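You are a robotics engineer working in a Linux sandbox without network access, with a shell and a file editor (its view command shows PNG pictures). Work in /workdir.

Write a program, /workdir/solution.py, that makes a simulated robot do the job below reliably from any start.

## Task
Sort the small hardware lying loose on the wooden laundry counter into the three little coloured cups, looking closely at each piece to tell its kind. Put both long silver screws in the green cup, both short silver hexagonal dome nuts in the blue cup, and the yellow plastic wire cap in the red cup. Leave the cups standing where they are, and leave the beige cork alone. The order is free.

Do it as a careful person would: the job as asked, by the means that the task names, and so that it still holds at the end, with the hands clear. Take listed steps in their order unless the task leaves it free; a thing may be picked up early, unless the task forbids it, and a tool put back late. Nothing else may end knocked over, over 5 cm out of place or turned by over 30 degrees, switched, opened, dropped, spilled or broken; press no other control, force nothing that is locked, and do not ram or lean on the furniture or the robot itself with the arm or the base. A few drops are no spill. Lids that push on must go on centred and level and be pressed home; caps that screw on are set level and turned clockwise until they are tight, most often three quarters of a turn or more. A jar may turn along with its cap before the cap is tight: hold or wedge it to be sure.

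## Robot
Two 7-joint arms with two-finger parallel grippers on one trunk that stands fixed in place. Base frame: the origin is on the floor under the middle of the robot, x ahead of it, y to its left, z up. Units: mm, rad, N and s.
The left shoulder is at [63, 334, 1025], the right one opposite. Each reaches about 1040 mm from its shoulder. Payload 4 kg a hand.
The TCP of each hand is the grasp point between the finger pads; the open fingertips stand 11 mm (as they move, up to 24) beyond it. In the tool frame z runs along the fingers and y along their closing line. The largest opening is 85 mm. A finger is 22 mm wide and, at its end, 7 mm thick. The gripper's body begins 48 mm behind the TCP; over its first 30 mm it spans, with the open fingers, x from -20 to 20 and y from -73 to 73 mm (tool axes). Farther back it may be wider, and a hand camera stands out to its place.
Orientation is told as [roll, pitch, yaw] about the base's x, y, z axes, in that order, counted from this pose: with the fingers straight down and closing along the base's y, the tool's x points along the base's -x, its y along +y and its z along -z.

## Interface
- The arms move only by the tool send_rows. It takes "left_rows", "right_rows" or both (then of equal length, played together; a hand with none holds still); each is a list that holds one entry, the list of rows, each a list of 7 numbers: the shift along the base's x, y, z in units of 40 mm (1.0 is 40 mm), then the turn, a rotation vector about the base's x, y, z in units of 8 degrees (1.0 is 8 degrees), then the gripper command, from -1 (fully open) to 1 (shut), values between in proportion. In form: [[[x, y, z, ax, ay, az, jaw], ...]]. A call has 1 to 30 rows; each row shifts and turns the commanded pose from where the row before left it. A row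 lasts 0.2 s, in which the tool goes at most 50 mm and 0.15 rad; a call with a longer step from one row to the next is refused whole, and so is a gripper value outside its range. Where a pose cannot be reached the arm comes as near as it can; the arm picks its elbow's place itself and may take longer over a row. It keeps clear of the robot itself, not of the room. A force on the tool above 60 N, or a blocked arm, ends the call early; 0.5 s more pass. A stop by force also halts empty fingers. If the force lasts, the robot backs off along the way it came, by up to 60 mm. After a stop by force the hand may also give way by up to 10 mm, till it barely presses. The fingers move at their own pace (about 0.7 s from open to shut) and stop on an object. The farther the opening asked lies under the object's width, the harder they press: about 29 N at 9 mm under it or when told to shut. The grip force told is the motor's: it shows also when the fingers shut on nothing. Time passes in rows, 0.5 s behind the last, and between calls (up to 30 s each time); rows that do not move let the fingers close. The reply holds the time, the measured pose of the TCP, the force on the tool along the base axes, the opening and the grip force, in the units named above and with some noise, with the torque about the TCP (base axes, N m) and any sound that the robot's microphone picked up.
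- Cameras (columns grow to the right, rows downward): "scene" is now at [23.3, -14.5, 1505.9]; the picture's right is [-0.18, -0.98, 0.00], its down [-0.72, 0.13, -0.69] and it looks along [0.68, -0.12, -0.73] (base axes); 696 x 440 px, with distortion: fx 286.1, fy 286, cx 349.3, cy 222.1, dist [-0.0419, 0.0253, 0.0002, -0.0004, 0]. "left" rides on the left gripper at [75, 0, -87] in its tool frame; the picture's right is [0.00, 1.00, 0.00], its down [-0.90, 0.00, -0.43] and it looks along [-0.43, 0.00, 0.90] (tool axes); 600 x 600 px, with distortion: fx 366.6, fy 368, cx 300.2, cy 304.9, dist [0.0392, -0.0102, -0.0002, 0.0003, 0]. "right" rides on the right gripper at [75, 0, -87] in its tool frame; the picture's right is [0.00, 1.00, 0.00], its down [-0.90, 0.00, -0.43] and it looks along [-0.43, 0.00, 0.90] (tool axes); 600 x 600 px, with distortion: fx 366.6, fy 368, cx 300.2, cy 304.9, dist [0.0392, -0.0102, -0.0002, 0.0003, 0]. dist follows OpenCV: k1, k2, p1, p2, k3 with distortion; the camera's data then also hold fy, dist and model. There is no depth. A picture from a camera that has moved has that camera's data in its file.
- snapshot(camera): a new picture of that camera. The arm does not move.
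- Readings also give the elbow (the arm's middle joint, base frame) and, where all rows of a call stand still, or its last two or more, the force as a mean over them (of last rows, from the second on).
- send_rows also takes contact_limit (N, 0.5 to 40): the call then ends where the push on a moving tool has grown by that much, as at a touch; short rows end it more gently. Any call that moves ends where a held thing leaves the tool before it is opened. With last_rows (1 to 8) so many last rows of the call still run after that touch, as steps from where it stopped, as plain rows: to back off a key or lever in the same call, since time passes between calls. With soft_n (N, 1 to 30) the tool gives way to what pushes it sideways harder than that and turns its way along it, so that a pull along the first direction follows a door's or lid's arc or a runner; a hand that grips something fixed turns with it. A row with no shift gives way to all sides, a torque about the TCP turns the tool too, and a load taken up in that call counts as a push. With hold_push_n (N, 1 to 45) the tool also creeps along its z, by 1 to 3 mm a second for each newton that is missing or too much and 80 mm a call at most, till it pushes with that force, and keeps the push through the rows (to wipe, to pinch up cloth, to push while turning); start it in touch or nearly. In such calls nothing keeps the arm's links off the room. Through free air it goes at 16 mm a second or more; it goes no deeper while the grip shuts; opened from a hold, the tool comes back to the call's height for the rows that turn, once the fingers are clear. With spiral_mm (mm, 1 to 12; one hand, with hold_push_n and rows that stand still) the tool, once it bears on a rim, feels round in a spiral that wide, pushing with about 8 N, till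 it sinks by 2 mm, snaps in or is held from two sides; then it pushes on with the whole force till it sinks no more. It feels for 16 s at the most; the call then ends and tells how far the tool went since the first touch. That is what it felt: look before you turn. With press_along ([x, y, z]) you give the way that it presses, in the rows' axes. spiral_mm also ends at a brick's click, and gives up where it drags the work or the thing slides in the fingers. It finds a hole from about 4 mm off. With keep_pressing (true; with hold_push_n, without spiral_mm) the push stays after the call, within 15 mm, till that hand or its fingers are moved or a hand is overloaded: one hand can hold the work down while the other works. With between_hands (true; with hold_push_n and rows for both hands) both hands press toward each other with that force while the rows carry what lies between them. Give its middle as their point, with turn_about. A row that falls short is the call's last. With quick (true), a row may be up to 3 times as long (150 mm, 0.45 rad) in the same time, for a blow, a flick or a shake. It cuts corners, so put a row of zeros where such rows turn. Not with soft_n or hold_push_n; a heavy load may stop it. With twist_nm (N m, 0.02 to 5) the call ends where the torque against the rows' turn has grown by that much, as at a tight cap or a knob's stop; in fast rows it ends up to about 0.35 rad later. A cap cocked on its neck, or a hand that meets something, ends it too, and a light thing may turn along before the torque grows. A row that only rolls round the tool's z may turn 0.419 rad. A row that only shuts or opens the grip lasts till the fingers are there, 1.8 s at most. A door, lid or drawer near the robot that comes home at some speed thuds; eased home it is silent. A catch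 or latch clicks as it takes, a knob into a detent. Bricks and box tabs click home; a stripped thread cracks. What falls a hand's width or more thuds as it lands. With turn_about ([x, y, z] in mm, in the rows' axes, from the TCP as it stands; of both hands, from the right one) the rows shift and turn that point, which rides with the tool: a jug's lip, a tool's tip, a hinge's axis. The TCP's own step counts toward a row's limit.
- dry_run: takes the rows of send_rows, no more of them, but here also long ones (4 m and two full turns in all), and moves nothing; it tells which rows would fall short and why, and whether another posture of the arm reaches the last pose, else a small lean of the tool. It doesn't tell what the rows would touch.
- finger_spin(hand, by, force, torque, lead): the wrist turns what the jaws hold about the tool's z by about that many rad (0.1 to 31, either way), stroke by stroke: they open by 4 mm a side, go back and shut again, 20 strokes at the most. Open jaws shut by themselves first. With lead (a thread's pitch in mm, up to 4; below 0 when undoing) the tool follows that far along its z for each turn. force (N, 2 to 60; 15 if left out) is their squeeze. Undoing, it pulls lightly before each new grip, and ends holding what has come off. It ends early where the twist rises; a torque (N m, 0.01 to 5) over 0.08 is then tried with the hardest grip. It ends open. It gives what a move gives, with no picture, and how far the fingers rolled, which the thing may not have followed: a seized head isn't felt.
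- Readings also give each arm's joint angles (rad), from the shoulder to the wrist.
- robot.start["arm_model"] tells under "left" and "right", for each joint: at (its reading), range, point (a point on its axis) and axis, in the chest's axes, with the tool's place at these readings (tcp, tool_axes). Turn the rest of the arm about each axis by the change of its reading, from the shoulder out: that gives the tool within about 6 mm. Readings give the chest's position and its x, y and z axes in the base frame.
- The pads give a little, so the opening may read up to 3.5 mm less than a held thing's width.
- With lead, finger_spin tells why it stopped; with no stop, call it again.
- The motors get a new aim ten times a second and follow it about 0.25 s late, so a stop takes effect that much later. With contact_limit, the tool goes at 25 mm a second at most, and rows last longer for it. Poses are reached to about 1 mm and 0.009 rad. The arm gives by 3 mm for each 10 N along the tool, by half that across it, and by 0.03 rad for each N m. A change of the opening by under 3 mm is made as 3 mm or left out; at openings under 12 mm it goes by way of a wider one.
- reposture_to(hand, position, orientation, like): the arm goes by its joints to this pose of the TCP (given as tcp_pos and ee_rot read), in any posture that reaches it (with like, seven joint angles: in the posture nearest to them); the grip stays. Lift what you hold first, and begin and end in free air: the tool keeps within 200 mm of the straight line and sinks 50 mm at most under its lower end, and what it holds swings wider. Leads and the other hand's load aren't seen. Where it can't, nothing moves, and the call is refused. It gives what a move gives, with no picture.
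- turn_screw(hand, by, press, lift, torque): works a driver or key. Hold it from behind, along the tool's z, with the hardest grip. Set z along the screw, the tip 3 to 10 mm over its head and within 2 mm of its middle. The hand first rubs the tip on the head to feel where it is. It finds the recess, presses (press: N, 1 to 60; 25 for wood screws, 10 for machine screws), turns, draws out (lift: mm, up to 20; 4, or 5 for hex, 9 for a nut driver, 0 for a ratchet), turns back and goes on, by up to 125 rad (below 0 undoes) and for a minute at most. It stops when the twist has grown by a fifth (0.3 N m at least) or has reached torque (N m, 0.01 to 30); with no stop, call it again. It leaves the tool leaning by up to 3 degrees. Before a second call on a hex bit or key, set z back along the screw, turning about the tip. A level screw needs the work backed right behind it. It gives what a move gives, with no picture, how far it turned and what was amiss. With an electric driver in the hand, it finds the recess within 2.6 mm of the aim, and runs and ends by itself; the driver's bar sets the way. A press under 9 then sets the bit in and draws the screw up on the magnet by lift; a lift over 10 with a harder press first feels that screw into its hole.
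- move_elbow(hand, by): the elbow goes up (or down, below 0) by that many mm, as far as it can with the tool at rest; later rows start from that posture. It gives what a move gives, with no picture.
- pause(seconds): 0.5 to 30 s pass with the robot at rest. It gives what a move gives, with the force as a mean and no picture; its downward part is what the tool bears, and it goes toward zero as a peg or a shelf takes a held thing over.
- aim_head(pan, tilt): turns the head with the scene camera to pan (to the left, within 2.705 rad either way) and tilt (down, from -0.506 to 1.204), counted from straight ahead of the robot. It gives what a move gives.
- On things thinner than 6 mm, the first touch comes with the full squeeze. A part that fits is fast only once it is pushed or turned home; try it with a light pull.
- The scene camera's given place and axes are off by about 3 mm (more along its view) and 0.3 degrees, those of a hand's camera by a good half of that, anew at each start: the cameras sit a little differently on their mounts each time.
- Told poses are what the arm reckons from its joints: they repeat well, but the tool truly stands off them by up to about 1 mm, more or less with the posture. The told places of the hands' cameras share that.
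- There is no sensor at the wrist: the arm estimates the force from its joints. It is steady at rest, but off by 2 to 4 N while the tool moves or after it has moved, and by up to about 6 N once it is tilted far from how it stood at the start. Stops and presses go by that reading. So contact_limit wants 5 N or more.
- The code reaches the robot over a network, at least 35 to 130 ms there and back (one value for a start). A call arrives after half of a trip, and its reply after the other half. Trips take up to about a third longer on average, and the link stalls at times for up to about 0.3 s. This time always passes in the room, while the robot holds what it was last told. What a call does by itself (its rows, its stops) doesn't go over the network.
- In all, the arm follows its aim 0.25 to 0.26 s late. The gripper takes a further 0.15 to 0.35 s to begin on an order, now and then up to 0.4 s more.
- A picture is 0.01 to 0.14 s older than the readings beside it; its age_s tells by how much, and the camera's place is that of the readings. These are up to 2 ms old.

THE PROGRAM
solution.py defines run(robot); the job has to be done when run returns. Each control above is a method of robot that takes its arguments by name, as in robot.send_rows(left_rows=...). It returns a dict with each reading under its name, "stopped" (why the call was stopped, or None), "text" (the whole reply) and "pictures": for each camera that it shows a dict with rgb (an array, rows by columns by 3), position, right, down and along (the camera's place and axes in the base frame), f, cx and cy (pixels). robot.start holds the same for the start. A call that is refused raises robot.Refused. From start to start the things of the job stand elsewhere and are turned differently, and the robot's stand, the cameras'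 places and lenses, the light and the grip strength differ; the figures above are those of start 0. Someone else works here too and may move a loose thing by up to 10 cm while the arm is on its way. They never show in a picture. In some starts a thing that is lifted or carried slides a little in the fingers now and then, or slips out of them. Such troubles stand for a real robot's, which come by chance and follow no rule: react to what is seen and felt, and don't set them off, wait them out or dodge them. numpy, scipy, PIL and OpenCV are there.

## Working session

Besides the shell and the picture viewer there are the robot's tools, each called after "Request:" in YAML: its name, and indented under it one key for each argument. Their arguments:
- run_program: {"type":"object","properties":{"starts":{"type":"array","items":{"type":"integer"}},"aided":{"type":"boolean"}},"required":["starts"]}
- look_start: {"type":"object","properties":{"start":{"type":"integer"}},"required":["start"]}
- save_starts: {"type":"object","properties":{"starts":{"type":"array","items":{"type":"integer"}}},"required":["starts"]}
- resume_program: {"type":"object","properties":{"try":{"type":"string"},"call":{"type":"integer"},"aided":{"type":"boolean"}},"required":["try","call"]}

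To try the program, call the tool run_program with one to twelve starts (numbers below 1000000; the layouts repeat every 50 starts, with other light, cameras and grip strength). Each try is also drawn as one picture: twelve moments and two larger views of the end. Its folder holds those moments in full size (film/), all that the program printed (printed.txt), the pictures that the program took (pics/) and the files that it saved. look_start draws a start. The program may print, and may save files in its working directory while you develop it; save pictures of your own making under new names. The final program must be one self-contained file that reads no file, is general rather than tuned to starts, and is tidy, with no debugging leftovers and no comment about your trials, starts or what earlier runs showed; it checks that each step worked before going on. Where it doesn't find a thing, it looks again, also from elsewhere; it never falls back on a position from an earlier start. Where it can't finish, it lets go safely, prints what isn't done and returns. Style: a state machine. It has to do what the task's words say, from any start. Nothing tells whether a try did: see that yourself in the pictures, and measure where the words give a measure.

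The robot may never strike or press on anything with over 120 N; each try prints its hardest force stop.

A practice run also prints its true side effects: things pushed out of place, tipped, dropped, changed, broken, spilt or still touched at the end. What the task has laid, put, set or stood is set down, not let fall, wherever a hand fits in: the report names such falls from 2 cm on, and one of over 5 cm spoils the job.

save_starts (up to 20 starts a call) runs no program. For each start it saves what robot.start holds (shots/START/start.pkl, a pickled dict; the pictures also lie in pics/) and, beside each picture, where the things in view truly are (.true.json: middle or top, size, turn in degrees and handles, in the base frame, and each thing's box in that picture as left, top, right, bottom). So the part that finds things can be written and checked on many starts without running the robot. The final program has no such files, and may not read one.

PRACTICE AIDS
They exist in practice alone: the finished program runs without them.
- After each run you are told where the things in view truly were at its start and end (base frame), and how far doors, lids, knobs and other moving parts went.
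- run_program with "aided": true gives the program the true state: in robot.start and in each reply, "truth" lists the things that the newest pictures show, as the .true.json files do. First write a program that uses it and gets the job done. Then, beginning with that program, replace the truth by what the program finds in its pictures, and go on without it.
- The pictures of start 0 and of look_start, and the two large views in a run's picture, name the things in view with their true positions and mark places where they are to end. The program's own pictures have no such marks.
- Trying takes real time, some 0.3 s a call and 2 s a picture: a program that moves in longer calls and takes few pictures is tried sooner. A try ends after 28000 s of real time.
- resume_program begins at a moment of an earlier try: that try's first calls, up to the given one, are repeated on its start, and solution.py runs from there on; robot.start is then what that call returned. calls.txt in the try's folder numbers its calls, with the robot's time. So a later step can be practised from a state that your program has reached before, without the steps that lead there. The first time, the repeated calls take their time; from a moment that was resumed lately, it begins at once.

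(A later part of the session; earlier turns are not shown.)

```bash
cd /workdir; cat src/3_sight.py
```

```text
def morph(mask, operation, radius):
    disc = cv2.getStructuringElement(cv2.MORPH_ELLIPSE, (2 * radius + 1,) * 2)
    return cv2.morphologyEx(np.uint8(mask), operation, disc) > 0


def grown(mask, radius):
    return morph(mask, cv2.MORPH_DILATE, radius)


def blobs(mask, least, most=np.inf):
    """The connected parts of a mask whose number of cells lies in a range, largest first."""
    _, labels, stats, _ = cv2.connectedComponentsWithStats(np.uint8(mask))
    return [labels == n for n in np.argsort(-stats[:, 4]) if n and least <= stats[n, 4] <= most]


def local_median(values):
    return cv2.medianBlur(np.uint8(np.clip(values * 80 + 80.5, 0, 255)), 35) / 80 - 1


class Patch:
    """A picture's colours at a grid of places: tint (log R/G, log G/B), light, and what is in view."""

    def __init__(self, places, layers):
        self.places = places
        self.tint = layers[..., :2] - layers[..., 1:3]
        self.light = layers[..., :3].mean(axis=-1)
        self.visible = np.pad(layers[1:-1, 1:-1, 3] > 0.99, 1)

    def coloured(self, colour):
        warm, yellow = self.tint[..., 0], self.tint[..., 1]
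        return self.visible & {"green": (warm < -0.1) & (yellow > 0.25),
                               "blue": (warm < -0.15) & (yellow < -0.15),
                               "red": (warm > 0.55) & (warm > 2 * yellow),
                               "brown": (warm > 0.1) & (warm < 0.6) & (yellow > 0.3) & (yellow < 0.9)}[colour]

    def against_wood(self):
        """The tint's depth along that of the usual wood (0 is grey, 1 is wood), and its hue across it."""
        brown = self.coloured("brown")
        usual = np.median(self.tint[brown], axis=0) if brown.any() else np.array([0.3, 0.55])
        return self.tint @ usual / (usual @ usual), self.tint @ unit(bearing(usual) + np.pi / 2)


class View:
    """A picture, with the means to read it as seen from above."""

    def __init__(self, picture):
        self.picture = picture
        self.eye = np.array(picture["position"], float)
        self.frame = np.array([picture["right"], picture["down"], picture["along"]])
        logs = np.log(cv2.GaussianBlur(picture["rgb"].astype(np.float32), (0, 0), 0.8) + 10)
        self.layers = np.dstack([logs, np.pad(np.ones_like(logs[1:-1, 1:-1, 0]), 1)])

    def pixels(self, rays):
        """The columns and rows of directions given in the camera's own axes."""
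        lens = self.picture
        k1, k2 = lens["dist"][:2]
        flat = rays[..., :2] / np.maximum(rays[..., 2:], 1e-3)
        square = np.minimum(np.sum(flat ** 2, axis=-1, keepdims=True), 2.5)
        flat = flat * (1 + k1 * square + k2 * square ** 2)
        return np.float32(flat * [lens["f"], lens["fy"]] + [lens["cx"], lens["cy"]])

    def sample(self, pixels):
        return cv2.remap(self.layers, pixels, None, cv2.INTER_LINEAR, borderMode=cv2.BORDER_REPLICATE)

    def patch(self, places, height):
        """What the picture shows at a grid of places that lie this high over the counter."""
        rays = (places - self.eye[:2]) @ self.frame.T[:2] + (TOP + height - self.eye[2]) * self.frame[:, 2]
        return Patch(places, self.sample(self.pixels(rays)))

    def lifted(self, xy, height, new_height):
        """The place at a new height that lies on the same ray."""
        drop = self.eye[2] - TOP
        return self.eye[:2] + (xy - self.eye[:2]) * (drop - new_height) / (drop - height)


def counter_corners(view):
    """The front right and back left corners of the wooden top, from the head's camera."""
    patch = view.patch(grid((200, -900), (1300, 600), 4), 0)
    depth, hue = patch.against_wood()
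    parts = blobs(morph(patch.visible & (depth > 0.72) & (np.abs(hue) < 0.25), cv2.MORPH_OPEN, 6), 15000)
    if not parts:
        raise Hindered("the counter is not in view")
    x = patch.places[parts[0].sum(axis=1) > 25, 0, 0]
    y = patch.places[0, parts[0].sum(axis=0) > 25, 1]
    front = view.lifted(np.array([x[0], 0]), 0, -TOP_THICKNESS)[0]      # the front face is wood too
    return np.array([front, y[0]]), np.array([x[-1], y[-1]])


def finger_skew(view, opening):
    """How far a hand's camera sits off its told place, judged by where the fingertips appear."""
    half = opening / 2
    edges = [((10.5, half + y, -2.7), (0, -1)) for y in np.linspace(1, 6, 8)]
    edges += [((x, half, -2.7), (-1, 0)) for x in np.linspace(10, -10, 12)]
    edges += [((10.5, half + 7, z), (1, 0)) for z in np.linspace(-3, -10, 4)]
    skews = grid((-5, -5), (5, 5), 0.2).reshape(-1, 2)
    contrast = np.zeros(len(skews))
    for (point, outward), side in product(edges, (1, -1)):
        ray = (np.array(point) * [1, side, 1] - LENS) @ LENS_AXES.T
        pixels = view.pixels(ray + np.pad(skews, ((0, 0), (0, 1))))[None]
        step = np.float32(outward) * np.float32([1.5 * side, 1.5])
        contrast += (view.sample(pixels + step) - view.sample(pixels - step))[0, :, 0]
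    return skews[np.argmax(contrast)]


class HandView(View):
    """A picture from a hand's camera, mapped to 1 mm cells, and the things on the counter that it shows."""
    LEVEL = 4.0     # the map's height over the counter

    def __init__(self, picture, opening, skew, room):
        super().__init__(picture)
        self.eye -= skew @ self.frame[:2]
        self.layers[grown(self.fingers(opening, skew), 6), 3] = 0
        low = np.clip(self.eye[:2] - 280, room.low - 25, room.high - 25)
        high = np.clip(self.eye[:2] + 280, room.low + 25, room.high + 25)
        self.map = self.patch(grid(low, high, 1), self.LEVEL)
        self.top = self.counter(room)
        self.painted = np.any([self.map.coloured(colour) for colour in CUPS], axis=0)
        depth, hue = self.map.against_wood()
        self.grey = 1 - depth / np.maximum(local_median(np.where(self.painted, 1, depth)), 0.4)
        self.yellow = hue - np.clip(local_median(np.where(self.painted, 0, hue)), -0.1, 0.1)
        self.wood = self.top & (hue > -0.25) & (hue < 0.17) & (depth > 0.4) & (depth < 2.2) & (self.grey < 0.25)
        self.bare = morph(self.wood & (np.abs(hue) < 0.11) & (depth > 0.64) & (depth < 1.7), cv2.MORPH_OPEN, 3)
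        self.cups = [cup for cup in map(self.cup, CUPS) if cup]
        self.things = self.cups + self.pieces() + self.corks()

    def fingers(self, opening, skew):
        """The pixels that the hand itself covers."""
        half = opening / 2
        tip = np.interp(opening, (35, WIDE), (-2, -15))
        pad = [*product((-11, 11), (half, half + 7), (tip, tip - 38))]
        link = [*product((-11, 10), (half + 4, half + 13), (tip - 13, tip - 42))]
        lever = [*product((-14, 16), (half + 2, half + 20), (tip - 38,)),
                 *product((-14, 16), (min(half, 12), 66), (-74,))]
        palm = [*product((-20, 16), (0, 70), (-71, -79))]
        covered = np.zeros(self.layers.shape[:2], np.uint8)
        for part, side in product((pad, link, lever, palm), (1, -1)):
            rays = (np.array(part) * [1, side, 1] - LENS) @ LENS_AXES.T + np.r_[skew, 0]
            cv2.fillConvexPoly(covered, cv2.convexHull(np.int32(self.pixels(rays).round())), 1)
        return covered > 0

    def counter(self, room):
        """The cells that show the counter's top, with its front edge taken from this picture."""
        x, y = np.moveaxis(self.map.places, -1, 0)
        between = self.map.visible & (y > room.low[1] + 5) & (y < room.high[1] - 5)
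        steps = np.clip(np.gradient(self.map.tint.sum(axis=-1), axis=0), -0.1, 0.1)
        steps = np.sum(steps * between, axis=1) * (np.abs(x[:, 0] - room.low[0]) < 20)
        front = x[np.argmax(steps), 0] if steps.max() > 1.5 else room.low[0] - 5
        return between & (x > front + 2)

    def read(self, mask, places):
        """A mask of this view's cells, looked up at a grid of places."""
        index = np.float32(places - self.map.places[0, 0])[..., ::-1].copy()
        return cv2.remap(np.uint8(mask), index, None, cv2.INTER_NEAREST) > 0

    def shows_bare(self, xy):
        return self.read(self.wood, grid(xy - 5, xy + 5, 1)).all()

    def cup(self, colour):
        """The cup of this colour, fitted to its outline; the quality is the share of that seen."""
        best = None
        for blob in blobs(self.map.coloured(colour), 500)[:3]:
            xy = self.lifted(self.map.places[blob].mean(axis=0), self.LEVEL, CUP_HEIGHT)
            patch = self.patch(grid(xy - 75, xy + 75, 0.5), CUP_HEIGHT)
            shape = morph(patch.coloured(colour), cv2.MORPH_CLOSE, 2)
            outlines, _ = cv2.findContours(np.uint8(shape), cv2.RETR_EXTERNAL, cv2.CHAIN_APPROX_NONE)
            if not outlines:
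                continue
            columns, rows = max(outlines, key=cv2.contourArea)[::3, 0].T
            edge = patch.places[rows, columns][~grown(~patch.visible, 3)[rows, columns]]
            if len(edge) < 30:
                continue
            for span, step, slack in ((30, 2, 3), (2.5, 0.25, 1.2)):
                tries = grid(xy - span, xy + span, step).reshape(-1, 1, 2)
                misfit = np.minimum(np.abs(self.off_cup(edge, tries)), slack).sum(axis=1)
                xy = tries[np.argmin(misfit), 0]
            fits = np.abs(self.off_cup(edge, xy)) < 1.5
            share = len(np.unique(np.floor(bearing(edge[fits] - xy) / np.pi * 18))) / 36
            inside = patch.visible & (norm(patch.places - xy) < CUP_RADIUS)
            if (fits.mean() > 0.5 and shape[inside].sum() > 0.6 * inside.sum()
                    and share > (best.quality if best else 0.23)):
                best = Thing(colour, xy, quality=share)
        return best

    def off_cup(self, places, xy):
        """How far places at rim height lie outside the outline of a cup that stands at xy."""
        drop = self.eye[2] - TOP
        heights = np.linspace(0, CUP_HEIGHT, 5)
        radii = np.linspace(CUP_FOOT, CUP_RADIUS, 5) * (drop - CUP_HEIGHT) / (drop - heights)
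        return np.min([norm(places - self.lifted(xy, height, CUP_HEIGHT)) - radius
                       for height, radius in zip(heights, radii)], axis=0)

    def contents(self, cup):
        """The area in square mm that things inside a cup take up."""
        patch = self.patch(grid(cup.xy - 24, cup.xy + 24, 0.5), 12)
        inside = patch.visible & (norm(patch.places - cup.xy) < 24)
        lining = inside & patch.coloured(cup.name)
        if not lining.any():
            raise Hindered(f"the inside of the {cup.name} cup is not in view")
        own = np.median(patch.tint[lining], axis=0)
        other = (patch.tint @ own / (own @ own) < 0.55) & (patch.light > np.median(patch.light[lining]) + 0.15)
        self.dbg = morph(inside & other, cv2.MORPH_OPEN, 1)  # DEV
        return morph(inside & other, cv2.MORPH_OPEN, 1).sum() / 4

    def pieces(self):
        """The hardware that lies loose and in full view, with wood around it."""
        hidden, walls = ~self.map.visible, np.zeros_like(self.top)
        rims = self.lifted(self.map.places, self.LEVEL, CUP_HEIGHT)
        for cup in self.cups:
            near = norm(rims - cup.xy) < 2 * CUP_RADIUS
            walls[near] |= self.off_cup(rims[near], cup.xy) < 2.5
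            hidden = hidden | (norm(rims - cup.xy) < CUP_RADIUS + 1)
        ground = self.top & ~hidden & ~grown(self.painted, 1)
        metal = ground & (self.grey > 0.2) & (np.abs(self.yellow) < 0.2)
        plastic = ground & (self.yellow > 0.13)
        found = []
        for mask, tell in ((metal, self.screw_or_nut), (plastic, self.cap)):
            for blob in blobs(morph(morph(mask, cv2.MORPH_CLOSE, 1), cv2.MORPH_OPEN, 1), 55, 900):
                around = grown(blob, 6) & ~grown(blob, 2) & ~walls
                wood = around & self.wood
                if (not hidden[grown(blob, 1)].any() and wood.sum() > 0.4 * around.sum()
                        and wood.sum() > 0.9 * np.sum(around & self.top & ~metal & ~plastic)
                        and np.percentile(self.map.light[blob], 90) > np.median(self.map.light[wood]) - 0.5):
                    found.append(tell(blob))
        return [piece for piece in found if piece]

    def spread(self, blob, height):
        """The middle, long direction, length and width of a blob that lies at this height."""
        places = self.lifted(self.map.places[blob], self.LEVEL, height)
        axis = bearing(np.linalg.eigh(np.cov(places.T))[1][:, 1])
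        sides = np.array([unit(axis), unit(axis + np.pi / 2)])
        low, high = np.percentile(places @ sides.T, (1.5, 98.5), axis=0)
        return (low + high) / 2 @ sides, axis, *(high - low + 1)

    def screw_or_nut(self, blob):
        """Tells a long, thin screw from a short nut with facets, and finds the nut's flats."""
        if np.percentile(self.grey[blob], 75) < 0.4:
            return None
        xy, axis, length, width = self.spread(blob, 4)
        if 28 < length < 46 and 3.5 < width < 12:
            return Thing("screw", xy, axis, np.pi
                         , dbg=(length, width, blob.sum(), np.percentile(self.grey[blob], 75))  # DEV
                         )
        xy, _, length, width = self.spread(blob, 9)
        patch = self.patch(grid(xy - 12, xy + 12, 0.3), 8)
        radius = norm(patch.places - xy)
        if length > 23 or width < max(7.5, length / 2) or patch.light[radius < 6.5].std() < 0.08:
            return None
        slopes = [np.gradient(layer) for layer in (patch.light, 2 * patch.tint.sum(axis=-1))]
        slopes = np.concatenate([(x + 1j * y)[np.abs(radius - 8.7) < 2] for x, y in slopes])
        flats = np.sum(np.abs(slopes) ** 1.5 * np.exp(6j * np.angle(slopes)))
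        return Thing("nut", xy, np.angle(flats) / 6 + np.pi / 2, np.pi / 3
                     , dbg=(length, width, blob.sum(), np.percentile(self.grey[blob], 75), patch.light[radius < 6.5].std())  # DEV
                     )

    def cap(self, blob):
        """The wire cap; if it looks long it may be lying, and is to be gripped across."""
        xy, axis, length, width = self.spread(blob, 8)
        if 9 < width < 19 and length < 36 and np.percentile(self.yellow[blob], 75) > 0.2:
            return Thing("cap", xy, axis, np.pi * (length > 1.35 * width)
                         , dbg=(length, width, blob.sum(), np.percentile(self.yellow[blob], 75))  # DEV
                         )
        return None

    def corks(self):
        """The cork, if in view: as brown as the counter, but with a light, sharp, round top."""
        patch = self.patch(self.map.places, CORK_HEIGHT)
        x, y = np.gradient(patch.light)
        slopes = (x + 1j * y) / np.sqrt(x ** 2 + y ** 2 + 0.03 ** 2)
        offsets = grid((-12, -12), (12, 12), 1)
        ring = np.exp(-(norm(offsets) - CORK_RADIUS) ** 2 / 0.8)
        ring = -ring / ring.sum() * np.exp(1j * bearing(offsets))
        score = cv2.filter2D(slopes.real, -1, ring.real) + cv2.filter2D(slopes.imag, -1, ring.imag)
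        depth, hue = patch.against_wood()
        score *= morph(patch.visible & (np.abs(hue) < 0.15) & (depth > 0.55), cv2.MORPH_ERODE, 10)
        best = np.unravel_index(np.argmax(score), score.shape)
        return [Thing("cork", patch.places[best], quality=score[best])] if score[best] > 0.3 else []
```

```bash
cd /workdir; cat src/4_room.py; cat src/5_job.py; cat src/9_dev.py
```

```text
class Room:
    """What is known of the counter: its edges, the things on it and the space they take."""
    CELL = 2.0

    def __init__(self, low, high):
        self.low, self.high = low, high     # corners of the top: front right, back left
        self.origin = low - 150
        spans = [np.arange(a, b + 150, self.CELL) for a, b in zip(self.origin, high)]
        self.cells = np.stack(np.meshgrid(*spans, indexing="ij"), axis=-1)
        self.seen = np.zeros(self.cells.shape[:2], bool)
        self.bare = np.zeros(self.cells.shape[:2], bool)
        self.things = []

    def holds(self, xy, margin=0.0):
        """Whether these places are on the counter, at least a margin from its edges."""
        return np.all((xy > self.low + margin) & (xy < self.high - margin), axis=-1)

    def nearest(self, name, xy, within=np.inf):
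        near = [t for t in self.things if t.name == name and norm(t.xy - xy) < within]
        return min(near, key=lambda t: norm(t.xy - xy), default=None)

    def cup(self, colour):
        return next((t for t in self.things if t.name == colour), None)

    def absorb(self, view, found):
        """Replaces what was believed about the part of the counter that a view shows."""
        def outdated(old):
            again = any(new.name == old.name and (old.name in CUPS or norm(new.xy - old.xy) < 12)
                        for new in found)
            return again or view.shows_bare(old.xy)

        self.things = [old for old in self.things if not outdated(old)] + found
        seen, bare = view.ground(self.cells, found)
        self.seen |= seen
        self.bare |= bare

    def obstacles(self, without):
        """Layers of obstacles: their height and the distance to them from each cell."""
        clutter = (self.seen & ~self.bare & self.holds(self.cells, 10)).astype(np.uint8)
        clutter = cv2.morphologyEx(clutter, cv2.MORPH_OPEN, disc(1))
        tall = cv2.morphologyEx(cv2.morphologyEx(clutter, cv2.MORPH_CLOSE, disc(2)),
                                cv2.MORPH_OPEN, disc(11))
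        low = clutter > 0
        for thing in self.things:
            radius = (CUP_RADIUS if thing.name in CUPS else
                      KINDS[thing.name].width / 2 if thing.name in KINDS else CORK_RADIUS)
            half = (KINDS["screw"].length / 2 - radius) * (thing.name == "screw")
            offset = self.cells - thing.xy
            along = np.clip(offset @ unit(thing.axis), -half, half)
            gap = norm(offset - along[..., None] * unit(thing.axis)) - radius
            low = low & (gap > 5) if thing is without else low | (gap < 0)
        y = self.cells[..., 1]
        sides = (y < self.low[1] - SIDE_GAP) | (y > self.high[1] + SIDE_GAP)
        return [(height, self.CELL * np.minimum(cv2.distanceTransform(np.uint8(mask == 0), cv2.DIST_L2, 5), 500))
                for height, mask in ((LOW, low), (TALL, tall), (SIDE_HEIGHT, sides))]

    def clearance(self, poses, opening, layers):
        """The least gap between the hand at each pose and the obstacles."""
        balls = hand_balls(opening)
        centres = carried(poses, balls[:, :3])
        index = np.rint((centres[..., :2] - self.origin) / self.CELL).astype(int)
        index = np.clip(index, 0, np.array(self.seen.shape) - 1)
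        heights = centres[..., 2] - TOP
        gaps = [np.hypot(np.maximum(self.high[0] - SHELF_DEPTH - centres[..., 0], 0),
                         np.maximum(SHELF_HEIGHT - heights, 0))]
        for height, distance in layers:
            gaps.append(np.hypot(distance[index[..., 0], index[..., 1]], np.maximum(heights - height, 0)))
        return (np.min(gaps, axis=0) - balls[:, 3]).min(axis=-1)


def disc(radius):
    return cv2.getStructuringElement(cv2.MORPH_ELLIPSE, (2 * radius + 1,) * 2)


def hand_balls(opening):
    """Balls (x, y, z from the fingertips, and radius) that cover the hand and its cameras."""
    half = opening / 2
    side = [(7, half + 3, -4, 5), (-7, half + 3, -4, 5), (5, half + 6, -16, 8), (-5, half + 6, -16, 8),
            (0, half + 7, -32, 13), (0, half + 10, -52, 17), (0, half / 2 + 28, -74, 20),
            (0, half / 4 + 43, -98, 20), (0, 48, -118, 20), (62, 25, -175, 26)]
    middle = [(0, 0, -125, 40), (0, 0, -170, 46), (0, 0, -220, 46), (0, 0, -270, 46),
              (0, 0, -WRIST, 55), (78, 0, -124, 25)]
    return np.array(side + [(x, -y, z, r) for x, y, z, r in side] + middle, float)


def finger_corners(opening):
    """Outer corners of the fingers' ends, from the fingertips."""
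    return np.array([(x, side * (opening / 2 + np.interp(up, (0, 11, 22, 33, 44), (7, 13, 13, 14, 18))), -up)
                     for up in (0, 4, 8, 11, 15, 19, 24, 33, 44) for x in (-11, 11) for side in (-1, 1)])


def at_height(poses, points, height):
    """The poses, shifted so that the lowest of the tool's points is this high over the counter."""
    poses = np.array(poses, float)
    poses[..., 2] += TOP + height - carried(poses, points)[..., 2].min(axis=-1)
    return poses


class Planner:
    """Chooses poses by cost: within reach, clear of obstacles, and leaning no more than needed."""
    IMPOSSIBLE = 1000.0

    def __init__(self, room, hand, without=None):
        self.room, self.hand = room, hand
        self.shoulder = SHOULDER[hand]
        self.layers = room.obstacles(without)

    def outward(self, xy):
        return bearing(xy - self.shoulder[:2])

    def cost(self, poses, opening):
        """What speaks against each pose, for the arm and for the things around."""
        wrists = poses[..., :3] - WRIST * axes(poses)[..., 2]
        twist = np.abs(poses[..., 3] - self.outward(poses[..., :2]))
        inward = -np.sum(poses[..., 4:] * unit(self.outward(poses[..., :2])), axis=-1)
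        other = PARKED["left" if self.hand == "right" else "right"]
        apart = np.minimum(norm(poses[..., :2] - other[:2]), norm(wrists[..., :2] - other[:2]))
        barred = (norm(wrists - self.shoulder) > REACH) | (twist > 2.1) | (inward > 0.2) | (apart < 250)
        tight = np.maximum(16 - self.room.clearance(poses, opening, self.layers), 0)
        return self.IMPOSSIBLE * barred + (tight / 6) ** 2 + 0.2 * twist ** 2

    def view(self, xy, height):
        """A pose with the camera over this place, or as near as it can come; and its cost."""
        grid = np.array(list(product(np.arange(0.25, 0.8, 0.05), np.arange(-0.4, 0.41, 0.1),
                                     np.arange(0, 241, 15))))
        poses = np.c_[np.zeros((len(grid), 2)), np.full(len(grid), TOP + height),
                      np.zeros(len(grid)), grid[:, :2]]
        poses[:, :2] = xy - grid[:, 2:] * unit(self.outward(xy)) - carried(poses, LENS[None])[:, 0, :2]
        cost = (self.cost(poses, WIDE) + (grid[:, 0] - 0.25) ** 2 * 8 + grid[:, 1] ** 2 * 12
                + grid[:, 2] / 30)
        return poses[np.argmin(cost)], cost.min()

    def raised(self, pose, opening):
        """A pose at travel height from which a straight line leads down to this one."""
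        back = np.arange(0, 151, 10.0)
        poses = np.tile(pose, (len(back), 1))
        poses[:, :2] -= back[:, None] * unit(self.outward(pose[:2]))
        poses[:, 2] = max(pose[2], TOP + TRAVEL)
        cost = self.cost(poses, opening) + self.cost((poses + pose) / 2, opening) + back / 50
        return poses[np.argmin(cost)]

    def grasp(self, piece):
        """The pose in which the fingers touch the counter on both sides of a piece; and its cost."""
        kind = KINDS[piece.name]
        outward = self.outward(piece.xy)
        headings = outward + wrap(piece.axis - outward + np.arange(0, 6.28, piece.period or np.pi / 12))
        heading, pitch, roll = np.array(list(product(
            headings, np.arange(-12, 13) * 0.05, np.arange(-8, 9) * 0.04))).T
        lean = pitch[:, None] * unit(heading) + roll[:, None] * unit(heading + np.pi / 2)
        past = np.clip(14 * pitch, -5, 5)       # a leaning finger grips with its lower corner
        poses = np.c_[piece.xy + past[:, None] * unit(heading), np.zeros(len(heading)), heading, lean]
        poses = at_height(poses, finger_corners(kind.opening), 0)
        cost = (self.cost(poses, kind.opening) + self.cost(shifted(poses, z=CARRY), kind.opening)
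                + (pitch / 0.25) ** 2 + (roll / kind.roll) ** 2 + (roll / kind.roll / 1.5) ** 4)
        return poses[np.argmin(cost)], cost.min()

    def release(self, cup, load, opening, floor):
        """The deepest pose that keeps the fingers and their load off a cup's wall; and its cost."""
        outward = self.outward(cup.xy)
        turn, lean, ahead = np.array(list(product(
            np.arange(-6, 7) * np.pi / 12, np.arange(0, 0.86, 0.03), np.arange(-6, 11, 1.5)))).T
        poses = np.c_[np.zeros((len(turn), 3)), outward + turn, lean[:, None] * unit(outward)]
        poses[:, :2] = cup.xy + ahead[:, None] * unit(outward) - carried(poses, load)[..., :2].mean(axis=1)
        points = np.r_[load, finger_corners(opening)]
        places = carried(poses, points)
        wall = CUP_FLOOR + (norm(places[..., :2] - cup.xy) - CUP_ROOM) / CUP_FLARE
        lowest = np.clip(wall, floor + 1.5, CUP_HEIGHT + 3)
        poses[:, 2] = TOP + (lowest - places[..., 2]).max(axis=1)
        fall = carried(poses, load)[..., 2].mean(axis=1) - TOP - floor
        cost = (self.cost(poses, opening) + self.cost(at_height(poses, points, CARRY), opening)
                + (fall / 10) ** 2 + (lean / 0.45) ** 2 + (lean / 0.6) ** 4 + np.abs(ahead) / 8)
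        return poses[np.argmin(cost)], cost.min()

    def route(self, start, goal, opening, shun):
        """Waypoints for a low carry that passes beside, not over, the things to shun."""
        across = unit(bearing(goal[:2] - start[:2]) + np.pi / 2)
        ways, costs = [], []
        for part, aside, turned, up in product((0.25, 0.5, 0.75), np.arange(-120, 121, 20),
                                               (0, 0.5, 1), (0, TRAVEL - CARRY)):
            via = start + (goal - start) * np.array([part, part, part, turned, part, part])
            via = shifted(via, *(aside * across), up + 3)
            way = np.r_[np.linspace(start, via, 16), np.linspace(via, goal, 16)]
            cost = self.cost(way[1:-1], opening).max() + abs(aside) / 60 + abs(turned - part) + up / 15
            for thing in shun:
                room = CUP_RADIUS + 35 if thing.name in CUPS else CORK_RADIUS + 30
                cost += (max(room - norm(way[:, :2] - thing.xy).min(), 0) / 15) ** 2
            ways.append([via, goal])
            costs.append(cost)
        return ways[np.argmin(costs)]


class State(Enum):
    PREPARE = auto()
    SURVEY = auto()
    CHOOSE = auto()
    INSPECT = auto()
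    APPROACH = auto()
    GRASP = auto()
    CARRY = auto()
    RELEASE = auto()
    CONFIRM = auto()
    RECOVER = auto()
    FINISH = auto()


class Sorter:
    """The state machine. Each state is the method of its name, which returns the next state."""

    def __init__(self, robot):
        self.robot = robot
        self.arms = Arms(robot)
        self.room = None
        self.hand = None        # the hand that is over the counter
        self.piece = None
        self.goal = None        # the planned pose of the next grasp or release
        self.load = None        # outline of the held piece, from the fingertips
        self.sorted = {name: 0 for name in KINDS}
        self.surveys = 0
        self.tries = 0

    def run(self):
        state = State.PREPARE
        while state is not State.FINISH:
            try:
                state = getattr(self, state.name.lower())()
            except (Hindered, self.robot.Refused) as trouble:
                print(f"{state.name.lower()}: {trouble}")
                state = State.FINISH if state is State.RECOVER else State.RECOVER
        self.finish()

    # Moving and looking.

    def rise(self):
        """Takes the working hand up to travel height."""
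        pose = self.arms.pose(self.hand)
        if pose[2] < TOP + TRAVEL - 5:
            clear = shifted(pose, z=max(TOP + CARRY - pose[2], 0))
            planner = Planner(self.room, self.hand)
            self.arms.move(self.hand, clear, planner.raised(clear, self.arms.asked[self.hand]))

    def park(self):
        if self.hand:
            self.rise()
            self.arms.move(self.hand, GATE[self.hand])
            self.arms.fold(self.hand)
            self.hand = None

    def travel(self, hand, *waypoints, opening):
        """Brings a hand to a high pose over the counter, and on, with the other one parked."""
        if hand == self.hand:
            self.rise()
        else:
            self.park()
            self.hand = hand
            waypoints = (GATE[hand], *waypoints)
        self.arms.move(hand, *waypoints, opening=opening)

    def glance(self):
        """Takes a picture with the working hand and notes what it shows."""
        picture = self.robot.snapshot(camera=self.hand)["pictures"][self.hand]
        view = HandView(picture, self.arms.opening(self.hand), self.room)
        found = view.things()
        self.room.absorb(view, found)
        return view, found

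    def look(self, xy, hand=None, height=TRAVEL):
        """Looks down on a place, with the given hand or with the one that suits."""
        plans = {h: Planner(self.room, h).view(xy, height) for h in HANDS}
        if hand is None or plans[hand][1] > Planner.IMPOSSIBLE:
            hand = min(HANDS, key=lambda h: plans[h][1] + 1.5 * (h != self.hand))
        self.travel(hand, plans[hand][0], opening=WIDE)
        return self.glance()

    # Planning.

    def outline(self, piece, pose):
        """The underside of a piece, in the frame of the hand that grips it at this pose."""
        kind = KINDS[piece.name]
        ring = unit(np.arange(8) * np.pi / 4) * [kind.length / 2, kind.width / 2]
        ring = piece.xy + ring @ np.array([unit(piece.axis), unit(piece.axis + np.pi / 2)])
        return (np.c_[ring, np.full(8, TOP)] - pose[:3]) @ axes(pose)

    def plan_release(self, hand, piece, load, opening):
        kind = KINDS[piece.name]
        cup = self.room.cup(kind.cup)
        planner = Planner(self.room, hand, cup)
        return planner.release(cup, load, opening, CUP_FLOOR + kind.height * min(self.sorted[piece.name], 1))

    def plan_grasp(self, piece):
        """The hand and pose that serve best to take a piece and bring it to its cup."""
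        plans = []
        for hand in HANDS:
            pose, cost = Planner(self.room, hand, piece).grasp(piece)
            load = self.outline(piece, pose)
            cost += self.plan_release(hand, piece, load, max(KINDS[piece.name].width + 2, 13))[1]
            plans.append((cost + 0.5 * (hand != self.hand), hand, pose))
            print("   plan", piece.name, hand, pose.round(2), round(cost, 1))  # DEV
        return min(plans, key=lambda plan: plan[0])[1:]

    def holding(self):
        low, high = KINDS[self.piece.name].held
        return self.arms.asked[self.hand] == 0 and low < self.arms.opening(self.hand) < high

    # The states.

    def prepare(self):
        """Parks both hands, with their cameras ahead, and finds the counter."""
        for hand in HANDS:
            self.arms.fold(hand)
        self.robot.aim_head(pan=-0.15, tilt=0.72)
        self.room = Room(*counter_corners(self.robot.snapshot(camera="scene")["pictures"]["scene"]))
        return State.SURVEY

    def survey(self):
        """Looks over the whole of the counter that is within reach."""
        self.surveys += 1
        low, high = self.room.low, self.room.high
        rows = [low[0] + 70, low[0] + 270]
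        for y in np.linspace(low[1] + 230, high[1] - 150, 3):
            for x in rows:
                self.look(np.array([x, y]))
            rows.reverse()
        return State.CHOOSE

    def choose(self):
        loose = [t for t in self.room.things if t.name in KINDS and self.room.cup(KINDS[t.name].cup)]
        self.tries += 1
        if not loose or self.tries > 12:
            return State.FINISH
        self.piece = max(loose, key=lambda t: t.xy[1])
        return State.INSPECT

    def inspect(self):
        """Looks at the piece from straight above to tell its kind and how it lies."""
        hand, _ = self.plan_grasp(self.piece)
        _, found = self.look(self.piece.xy, hand)
        self.piece = self.room.nearest(self.piece.name, self.piece.xy, 25)
        return State.APPROACH if self.piece in found else State.CHOOSE

    def approach(self):
        """Hovers over the piece and checks that it is still between the fingers' ways."""
        hand, self.goal = self.plan_grasp(self.piece)
        opening = KINDS[self.piece.name].opening
        hover = shifted(self.goal, z=CARRY)
        self.travel(hand, Planner(self.room, hand).raised(hover, opening), hover, opening=opening)
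        _, found = self.glance()
        seen = self.room.nearest(self.piece.name, self.piece.xy, 8)
        if seen not in found:
            return State.CHOOSE
        self.goal[:2] += seen.xy - self.piece.xy
        self.piece = seen
        return State.GRASP

    def grasp(self):
        """Touches the counter on both sides of the piece, shuts the fingers and lifts."""
        hand, kind = self.hand, KINDS[self.piece.name]
        self.arms.move(hand, shifted(self.goal, z=CARRY - 8), shifted(self.goal, z=26))
        if self.arms.feel(hand, shifted(self.goal, z=4), 5):
            raise Hindered("the fingers met something beside the " + self.piece.name)
        self.arms.feel(hand, shifted(self.goal, z=-8), 1.5)
        pose = shifted(self.arms.pose(hand), z=max(kind.tip_gap - (self.goal[2] - TOP), 0.6))
        print("   touch", (self.arms.pose(hand) - self.goal).round(2))  # DEV
        self.arms.move(hand, pose)
        self.arms.grip(hand, 0)
        if not self.holding():
            raise Hindered(f"the fingers missed the {self.piece.name}")
        self.load = self.outline(self.piece, pose)
        self.room.things.remove(self.piece)
        self.arms.move(hand, shifted(self.goal, z=CARRY + kind.tip_gap), step=15)
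        return State.CARRY

    def carry(self):
        """Carries the piece low over the counter to its cup, and checks where the cup stands."""
        hand, colour = self.hand, KINDS[self.piece.name].cup
        opening = max(self.arms.opening(hand) + 4.5, 13)
        self.goal, _ = self.plan_release(hand, self.piece, self.load, opening)
        hover = at_height(self.goal, np.r_[self.load, finger_corners(opening)], CARRY)
        shun = [t for t in self.room.things if t.name not in KINDS and t.name != colour]
        way = Planner(self.room, hand).route(self.arms.pose(hand), hover, opening, shun)
        self.arms.move(hand, *way, step=30)
        if not self.holding():
            raise Hindered(f"the {self.piece.name} slipped out")
        before = self.room.cup(colour)
        self.glance()
        cup = self.room.cup(colour)
        if norm(cup.xy - before.xy) > 6:
            return State.CARRY
        self.goal[:2] += cup.xy - before.xy
        return State.RELEASE

    def release(self):
        """Sets the piece down inside the cup and lifts the fingers out."""
        hand = self.hand
        hover = self.arms.pose(hand)
        hover[:2] = self.goal[:2]
        self.arms.move(hand, hover)
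        self.arms.feel(hand, self.goal, 5)
        print("   release", self.goal.round(2), (self.arms.pose(hand) - self.goal).round(2), "fall", (carried(self.arms.pose(hand), self.load)[:, 2].mean() - TOP - 4).round(1))  # DEV
        if not self.holding():
            raise Hindered(f"the {self.piece.name} slipped out")
        self.arms.grip(hand, max(self.arms.opening(hand) + 4.5, 13))
        self.sorted[self.piece.name] += 1
        self.arms.move(hand, hover, step=12)
        self.glance()
        return State.CONFIRM

    def confirm(self):
        self.look(self.room.cup(KINDS[self.piece.name].cup).xy, self.hand)
        return State.CHOOSE

    def recover(self):
        here = self.arms.pose(self.hand)
        self.arms.grip(self.hand, 30)
        self.look(here[:2], self.hand)
        return State.CHOOSE

    def finish(self):
        self.park()


def run(robot):
    Sorter(robot).run()


class _Spy:
    def __init__(s, robot):
        s._r = robot; s.start = robot.start; s.Refused = robot.Refused; s.last = robot.start; s.n = 0; s.log = []; s.state = ""; s.T = {}
    def __getattr__(s, name):
        def call(**kw):
            r = getattr(s._r, name)(**kw); s.n += 1
            if "clock" in r: s.last = r
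            if "truth" in r: s.T = r["truth"]; HandView.truth = s.T
            if name == "snapshot":
                c = kw["camera"]
                s.log.append(dict(n=s.n, cam=c, pic=r["pictures"][c], truth=r.get("truth"), state=s.state,
                                  opening=s.last.get(c + "_gripper_width")))
            if name in ("send_rows", "reposture_to", "move_elbow"):
                h = kw.get("hand") or ("left" if "left_rows" in kw else "right")
                print(f"  #{s.n} {name[:4]} t{r['clock']} {h[0]} {r[h+'_tcp_pos']} w{r[h+'_gripper_width']} F{r[h+'_force']} q{np.round(r[h+'_joint angles'],2).tolist()} el{np.round(r[h+'_elbow']).tolist()}", (r["stopped"] or "")[:110],
                      [l[:150] for l in r["text"].splitlines() if "short" in l or "sound" in l or "heard" in l] or "")
            return r
        return call


def run(robot):
    import pickle
    np.set_printoptions(suppress=True, linewidth=200)
    spy = _Spy(robot)
    job = Sorter(spy)
    def wrapstate(name, f):
        def g():
            spy.state = name
            print("STATE", name, spy.n, job.piece.name + str(job.piece.xy.round(1)) if job.piece else "")
            return f()
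        return g
    for st in State:
        setattr(job, st.name.lower(), wrapstate(st.name, getattr(job, st.name.lower())))
    try:
        job.run()
    finally:
        for l in spy.log:
            l["pic"] = dict(l["pic"], rgb=cv2.imencode(".png", l["pic"]["rgb"])[1])
        pickle.dump(dict(log=spy.log, room=(job.room.low, job.room.high) if job.room else None), open("log.pkl", "wb"))
        print("END" + " " * 3000)
```

```bash
cd /workdir; cat evlib.py; echo -----; cat ev2.py; echo -----; cat ev3.py; echo -----; cat ev4.py; echo ----; cat evall.sh; echo ----; cat ev5.py; echo; echo ----; cat showlog.py; echo ---; cat trace.py; ls runs
```

```text
from showlog import *
import glob,types
exec(''.join(open('src/'+f).read() for f in ['1_head.py','3_sight.py']))
np.set_printoptions(suppress=True,linewidth=200)
def runs(pat='runs/0*_*'):
    import os
    for run in sorted(glob.glob(pat)):
        if int(run[5:8])<7 or not os.path.exists(run+'/log.pkl'): continue
        d=loadlog(run)
        if not d['room']: continue
        room=types.SimpleNamespace(low=counter_corners(View(d['log'][0]['pic']))[0],high=d['room'][1],things=[])
        yield run[5:],[l for l in d['log'] if l['cam']!='scene'],room
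-----
from evlib import *
import sys,time
N={'wood screw':'screw','cap nut':'nut','wire cap':'cap','muffin cup':'cup','cork':'cork'}
rec=[]
for name,log,room in runs(sys.argv[1] if len(sys.argv)>1 else 'runs/0*_*'):
    sk={h:np.zeros(2) for h in HANDS}
    for l in log:
        if l['state']=='APPROACH' and l['opening']<40: sk[l['cam']]=finger_skew(View(l['pic']),l['opening'])
    corks=[t for l in log for t in l['truth'] or [] if t['name']=='cork'][:1]
    for l in log:
        if not l['truth']: continue
        v=HandView(l['pic'],l['opening'],sk[l['cam']],room)
        found=v.things
        found=[f for f in found if f]
        T=[t for t in l['truth'] if t['name'] in N and t['name']!='cork' and t['centre'][2]<1000]+corks
        used=set()
        for t in T:
            k=N[t['name']];c=np.array(t['centre'])
            if k in KINDS and (c[2]>925 or any(u['name']=='muffin cup' and norm(np.array(u['centre'][:2])-c[:2])<26 for u in T)): continue
                    r={'screw':23,'cup':20}.get(k,14)
            vis=v.patch(c[:2]+unit(np.arange(12)/12*6.283)[None]*np.array([r/2,r])[:,None,None],{'cup':31,'cork':30}.get(k,6)).visible.all()
            m=[f for f in found if (f.name==k or k=='cup' and f.name in CUPS) and norm(f.xy-c[:2])<8]
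            ang=np.degrees(np.arctan2(norm(c[:2]-v.eye[:2]),v.eye[2]-TOP))
            e=dict(run=name,n=l['n'],state=l['state'],kind=k,vis=vis,ang=ang,c=c,got=bool(m),cam=l['cam'])
            if m:
                f=m[0];used.add(id(f));d=f.xy-c[:2];rt=v.frame[0,:2]/norm(v.frame[0,:2])
                e.update(err=np.array([d@rt,d@[rt[1],-rt[0]]]),q=f.quality,dbg=f.dbg,yaw=np.degrees(wrap(f.axis-np.radians(t['yaw']+90),f.period)) if f.period and k!='cap' else 0)
            rec.append(e)
        for f in found:
            if id(f) not in used: rec.append(dict(run=name,n=l['n'],state=l['state'],kind='false '+f.name,c=f.xy,q=f.quality,dbg=f.dbg))
pickle.dump(rec,open('v/rec.pkl','wb'))
-----
import pickle,numpy as np
np.set_printoptions(suppress=True,linewidth=200,precision=2)
rec=pickle.load(open('v/rec.pkl','rb'))
for k in('screw','nut','cap','cup','cork'):
    for st in('SURVEY','INSPECT','APPROACH','CARRY','RELEASE'):
        R=[r for r in rec if r['kind']==k and r['state']==st and (st=='SURVEY' or r['ang']<(15 if st=='INSPECT' else 32))]
        G=[r for r in R if r['got']];V=[r for r in R if r['vis']]
        if not G: continue
        E=np.array([r['err'] for r in G]);Y=np.array([r['yaw'] for r in G])
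        print(k,st,f"got {sum(r['got'] for r in V)}/{len(V)} all {len(G)}/{len(R)} err",E.mean(0),E.std(0),abs(E).max(0),f"yaw {Y.mean():.1f} {Y.std():.1f} {abs(Y).max():.0f}",
          'dbg',*(np.percentile([r['dbg'] for r in G],[0,100],axis=0).T if G[0]['dbg'] else [np.percentile([r['q'] for r in G],[0,10,50])]))
print('missed',[(r['run'],r['n'],r['kind'],int(r['ang'])) for r in rec if r.get('vis') and not r['got'] and r['kind']!='cork'][:60])
for r in [r for r in rec if r['kind'].startswith('false') and r['kind']!='false cork'][:40]: print(r['run'],r['n'],r['state'],r['kind'],r['c'].round(),round(r['q'],2),np.array(r['dbg']))
q=[r['q'] for r in rec if r['kind']=='false cork']
if q:print('false cork',len(q),np.percentile(q,[50,90,99,100]))
-----
from evlib import *
import sys
rec=pickle.load(open('v/rec.pkl','rb'));mode=sys.argv[1]
if mode=='miss': S=[r for r in rec if r.get('vis') and not r['got'] and r['kind'] in KINDS]
elif mode=='false': S=[r for r in rec if r['kind'].startswith('false') and r['kind']!='false cork']
else: S=[r for r in rec if eval(mode)]
seen=set();ims=[];cache={}
for r in S:
    key=(r['run'].split('_')[1],r['kind'],tuple(np.round(r['c'][:2]/10)),r['state'])
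    if key in seen: continue
    seen.add(key)
    if r['run'] not in cache: cache={r['run']:next(runs('runs/'+r['run']))}
    _,log,room=cache[r['run']];l=[l for l in log if l['n']==r['n']][0]
    v=HandView(l['pic'],l['opening'],np.zeros(2),room);c=np.array(r['c'][:2],float)
    G=grid(c-35,c+35,.5)[::-1,::-1];
    rays=(G-v.eye[:2])@v.frame.T[:2]+(TOP+4-v.eye[2])*v.frame[:,2]
    im=cv2.remap(l['pic']['rgb'],v.pixels(rays),None,1)[:,:,::-1].copy()
    idx=(G-v.map.places[0,0]).astype(np.float32)[...,::-1].copy()
    m=np.dstack([np.clip(v.grey*400,0,255),np.clip(v.yellow*600,0,255),(~v.top)*90+(~v.map.visible)*90]).astype(np.uint8)
    cv2.putText(im,f"{r['run'].replace('start','')} {r['n']} {r['kind'][-5:]}",(2,10),0,0.38,(255,255,255),1)
    ims.append(np.hstack([im,cv2.remap(m,idx,None,0)]))
    if len(ims)>=42:break
ims=ims or [np.zeros((141,282,3),np.uint8)]
cv2.imwrite('v/'+(sys.argv[2] if len(sys.argv)>2 else 'a')+'.png',mont(ims,6))
----
python3 ev2.py "${1:-runs/0*_*}"; python3 ev3.py | cut -c1-400;python3 ev4.py miss a; python3 ev4.py false b; python3 -c "
import cv2,numpy as np
cv2.imwrite('v/a.png',np.vstack([cv2.imread('v/a.png'),np.full((10,1692,3),255,np.uint8),cv2.imread('v/b.png')]))"
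----
from evlib import *
ims=[];done=set()
for name,log,room in runs(sys.argv[1]):
    if name.split('_')[1] in done: continue
    done.add(name.split('_')[1])
    cells=grid(room.low-20,room.high+20,2.);seen=np.zeros(cells.shape[:2],bool);bare=seen.copy()
    for l in log:
        if l['opening']>80 and (l['state']=='SURVEY' or len(sys.argv)>2):
            v=HandView(l['pic'],l['opening'],np.zeros(2),room);seen|=v.read(v.top,cells);bare|=v.read(v.plain&v.top,cells)
    cl=seen&~bare
    for t in {tuple(t['centre']) for l in log for t in l['truth'] or [] if t['name']=='muffin cup'}: cl&=norm(cells-t[:2])>39
    tall=morph(cl&grown(morph(cl,cv2.MORPH_OPEN,7),15),cv2.MORPH_CLOSE,12)
    im=np.zeros(seen.shape+(3,),np.uint8);im[bare]=(60,110,150);im[cl]=(200,200,200);im[tall]=(0,0,255)
    T={tuple(t['centre']):t for l in log for t in l['truth'] or [] if t['name'].endswith(' can')}
    for c in T:
        p=(np.array(c[:2])-cells[0,0])/2;cv2.circle(im,(int(p[1]),int(p[0])),16,(0,255,0),1)
    im=im[::-1,::-1].copy();cv2.putText(im,name,(3,15),0,0.5,(255,255,255),1);ims.append(im)
cv2.imwrite('v/a.png',mont(ims,3))

----
import pickle,cv2,numpy as np,sys
from mont import mont
def loadlog(run):
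    d=pickle.load(open(run+'/log.pkl','rb'))
    for l in d['log']: l['pic']['rgb']=cv2.imdecode(l['pic']['rgb'],1)
    return d
if __name__=='__main__':
    d=loadlog(sys.argv[1]);st=sys.argv[2].split(',');ims=[]
    for l in d['log']:
        if l['state'] in st or str(l['n']) in st:
            im=l['pic']['rgb'][:,:,::-1].copy()
            if len(sys.argv)>3: im=im[130:430,150:450].copy()
            else: im=cv2.resize(im,None,fx=.6,fy=.6,interpolation=cv2.INTER_AREA)
            cv2.putText(im,f"{l['n']} {l['state']}",(3,15),0,0.5,(255,255,255),1);ims.append(im)
    cv2.imwrite('v/a.png',mont(ims,5))
---
from showlog import *
for run in sys.argv[1:]:
    d=loadlog(run);print(run);known=[]
    for l in d['log']:
        for t in l['truth'] or []:
            if t['name'] in('muffin cup',) :
                c=np.array(t['centre'])
                if not any(np.linalg.norm(c-k)<2.5 for k in known):
                    known.append(c)
                    if len(known)>3: print('  ',l['n'],l['state'],t['name'],c,t['tilt'])
003_start0
004_start0
005_start19
006_start19
007_start19
008_start10
008_start11
008_start12
008_start2
008_start25
008_start27
009_start1
009_start10
009_start12
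009_start2
009_start25
009_start3
```

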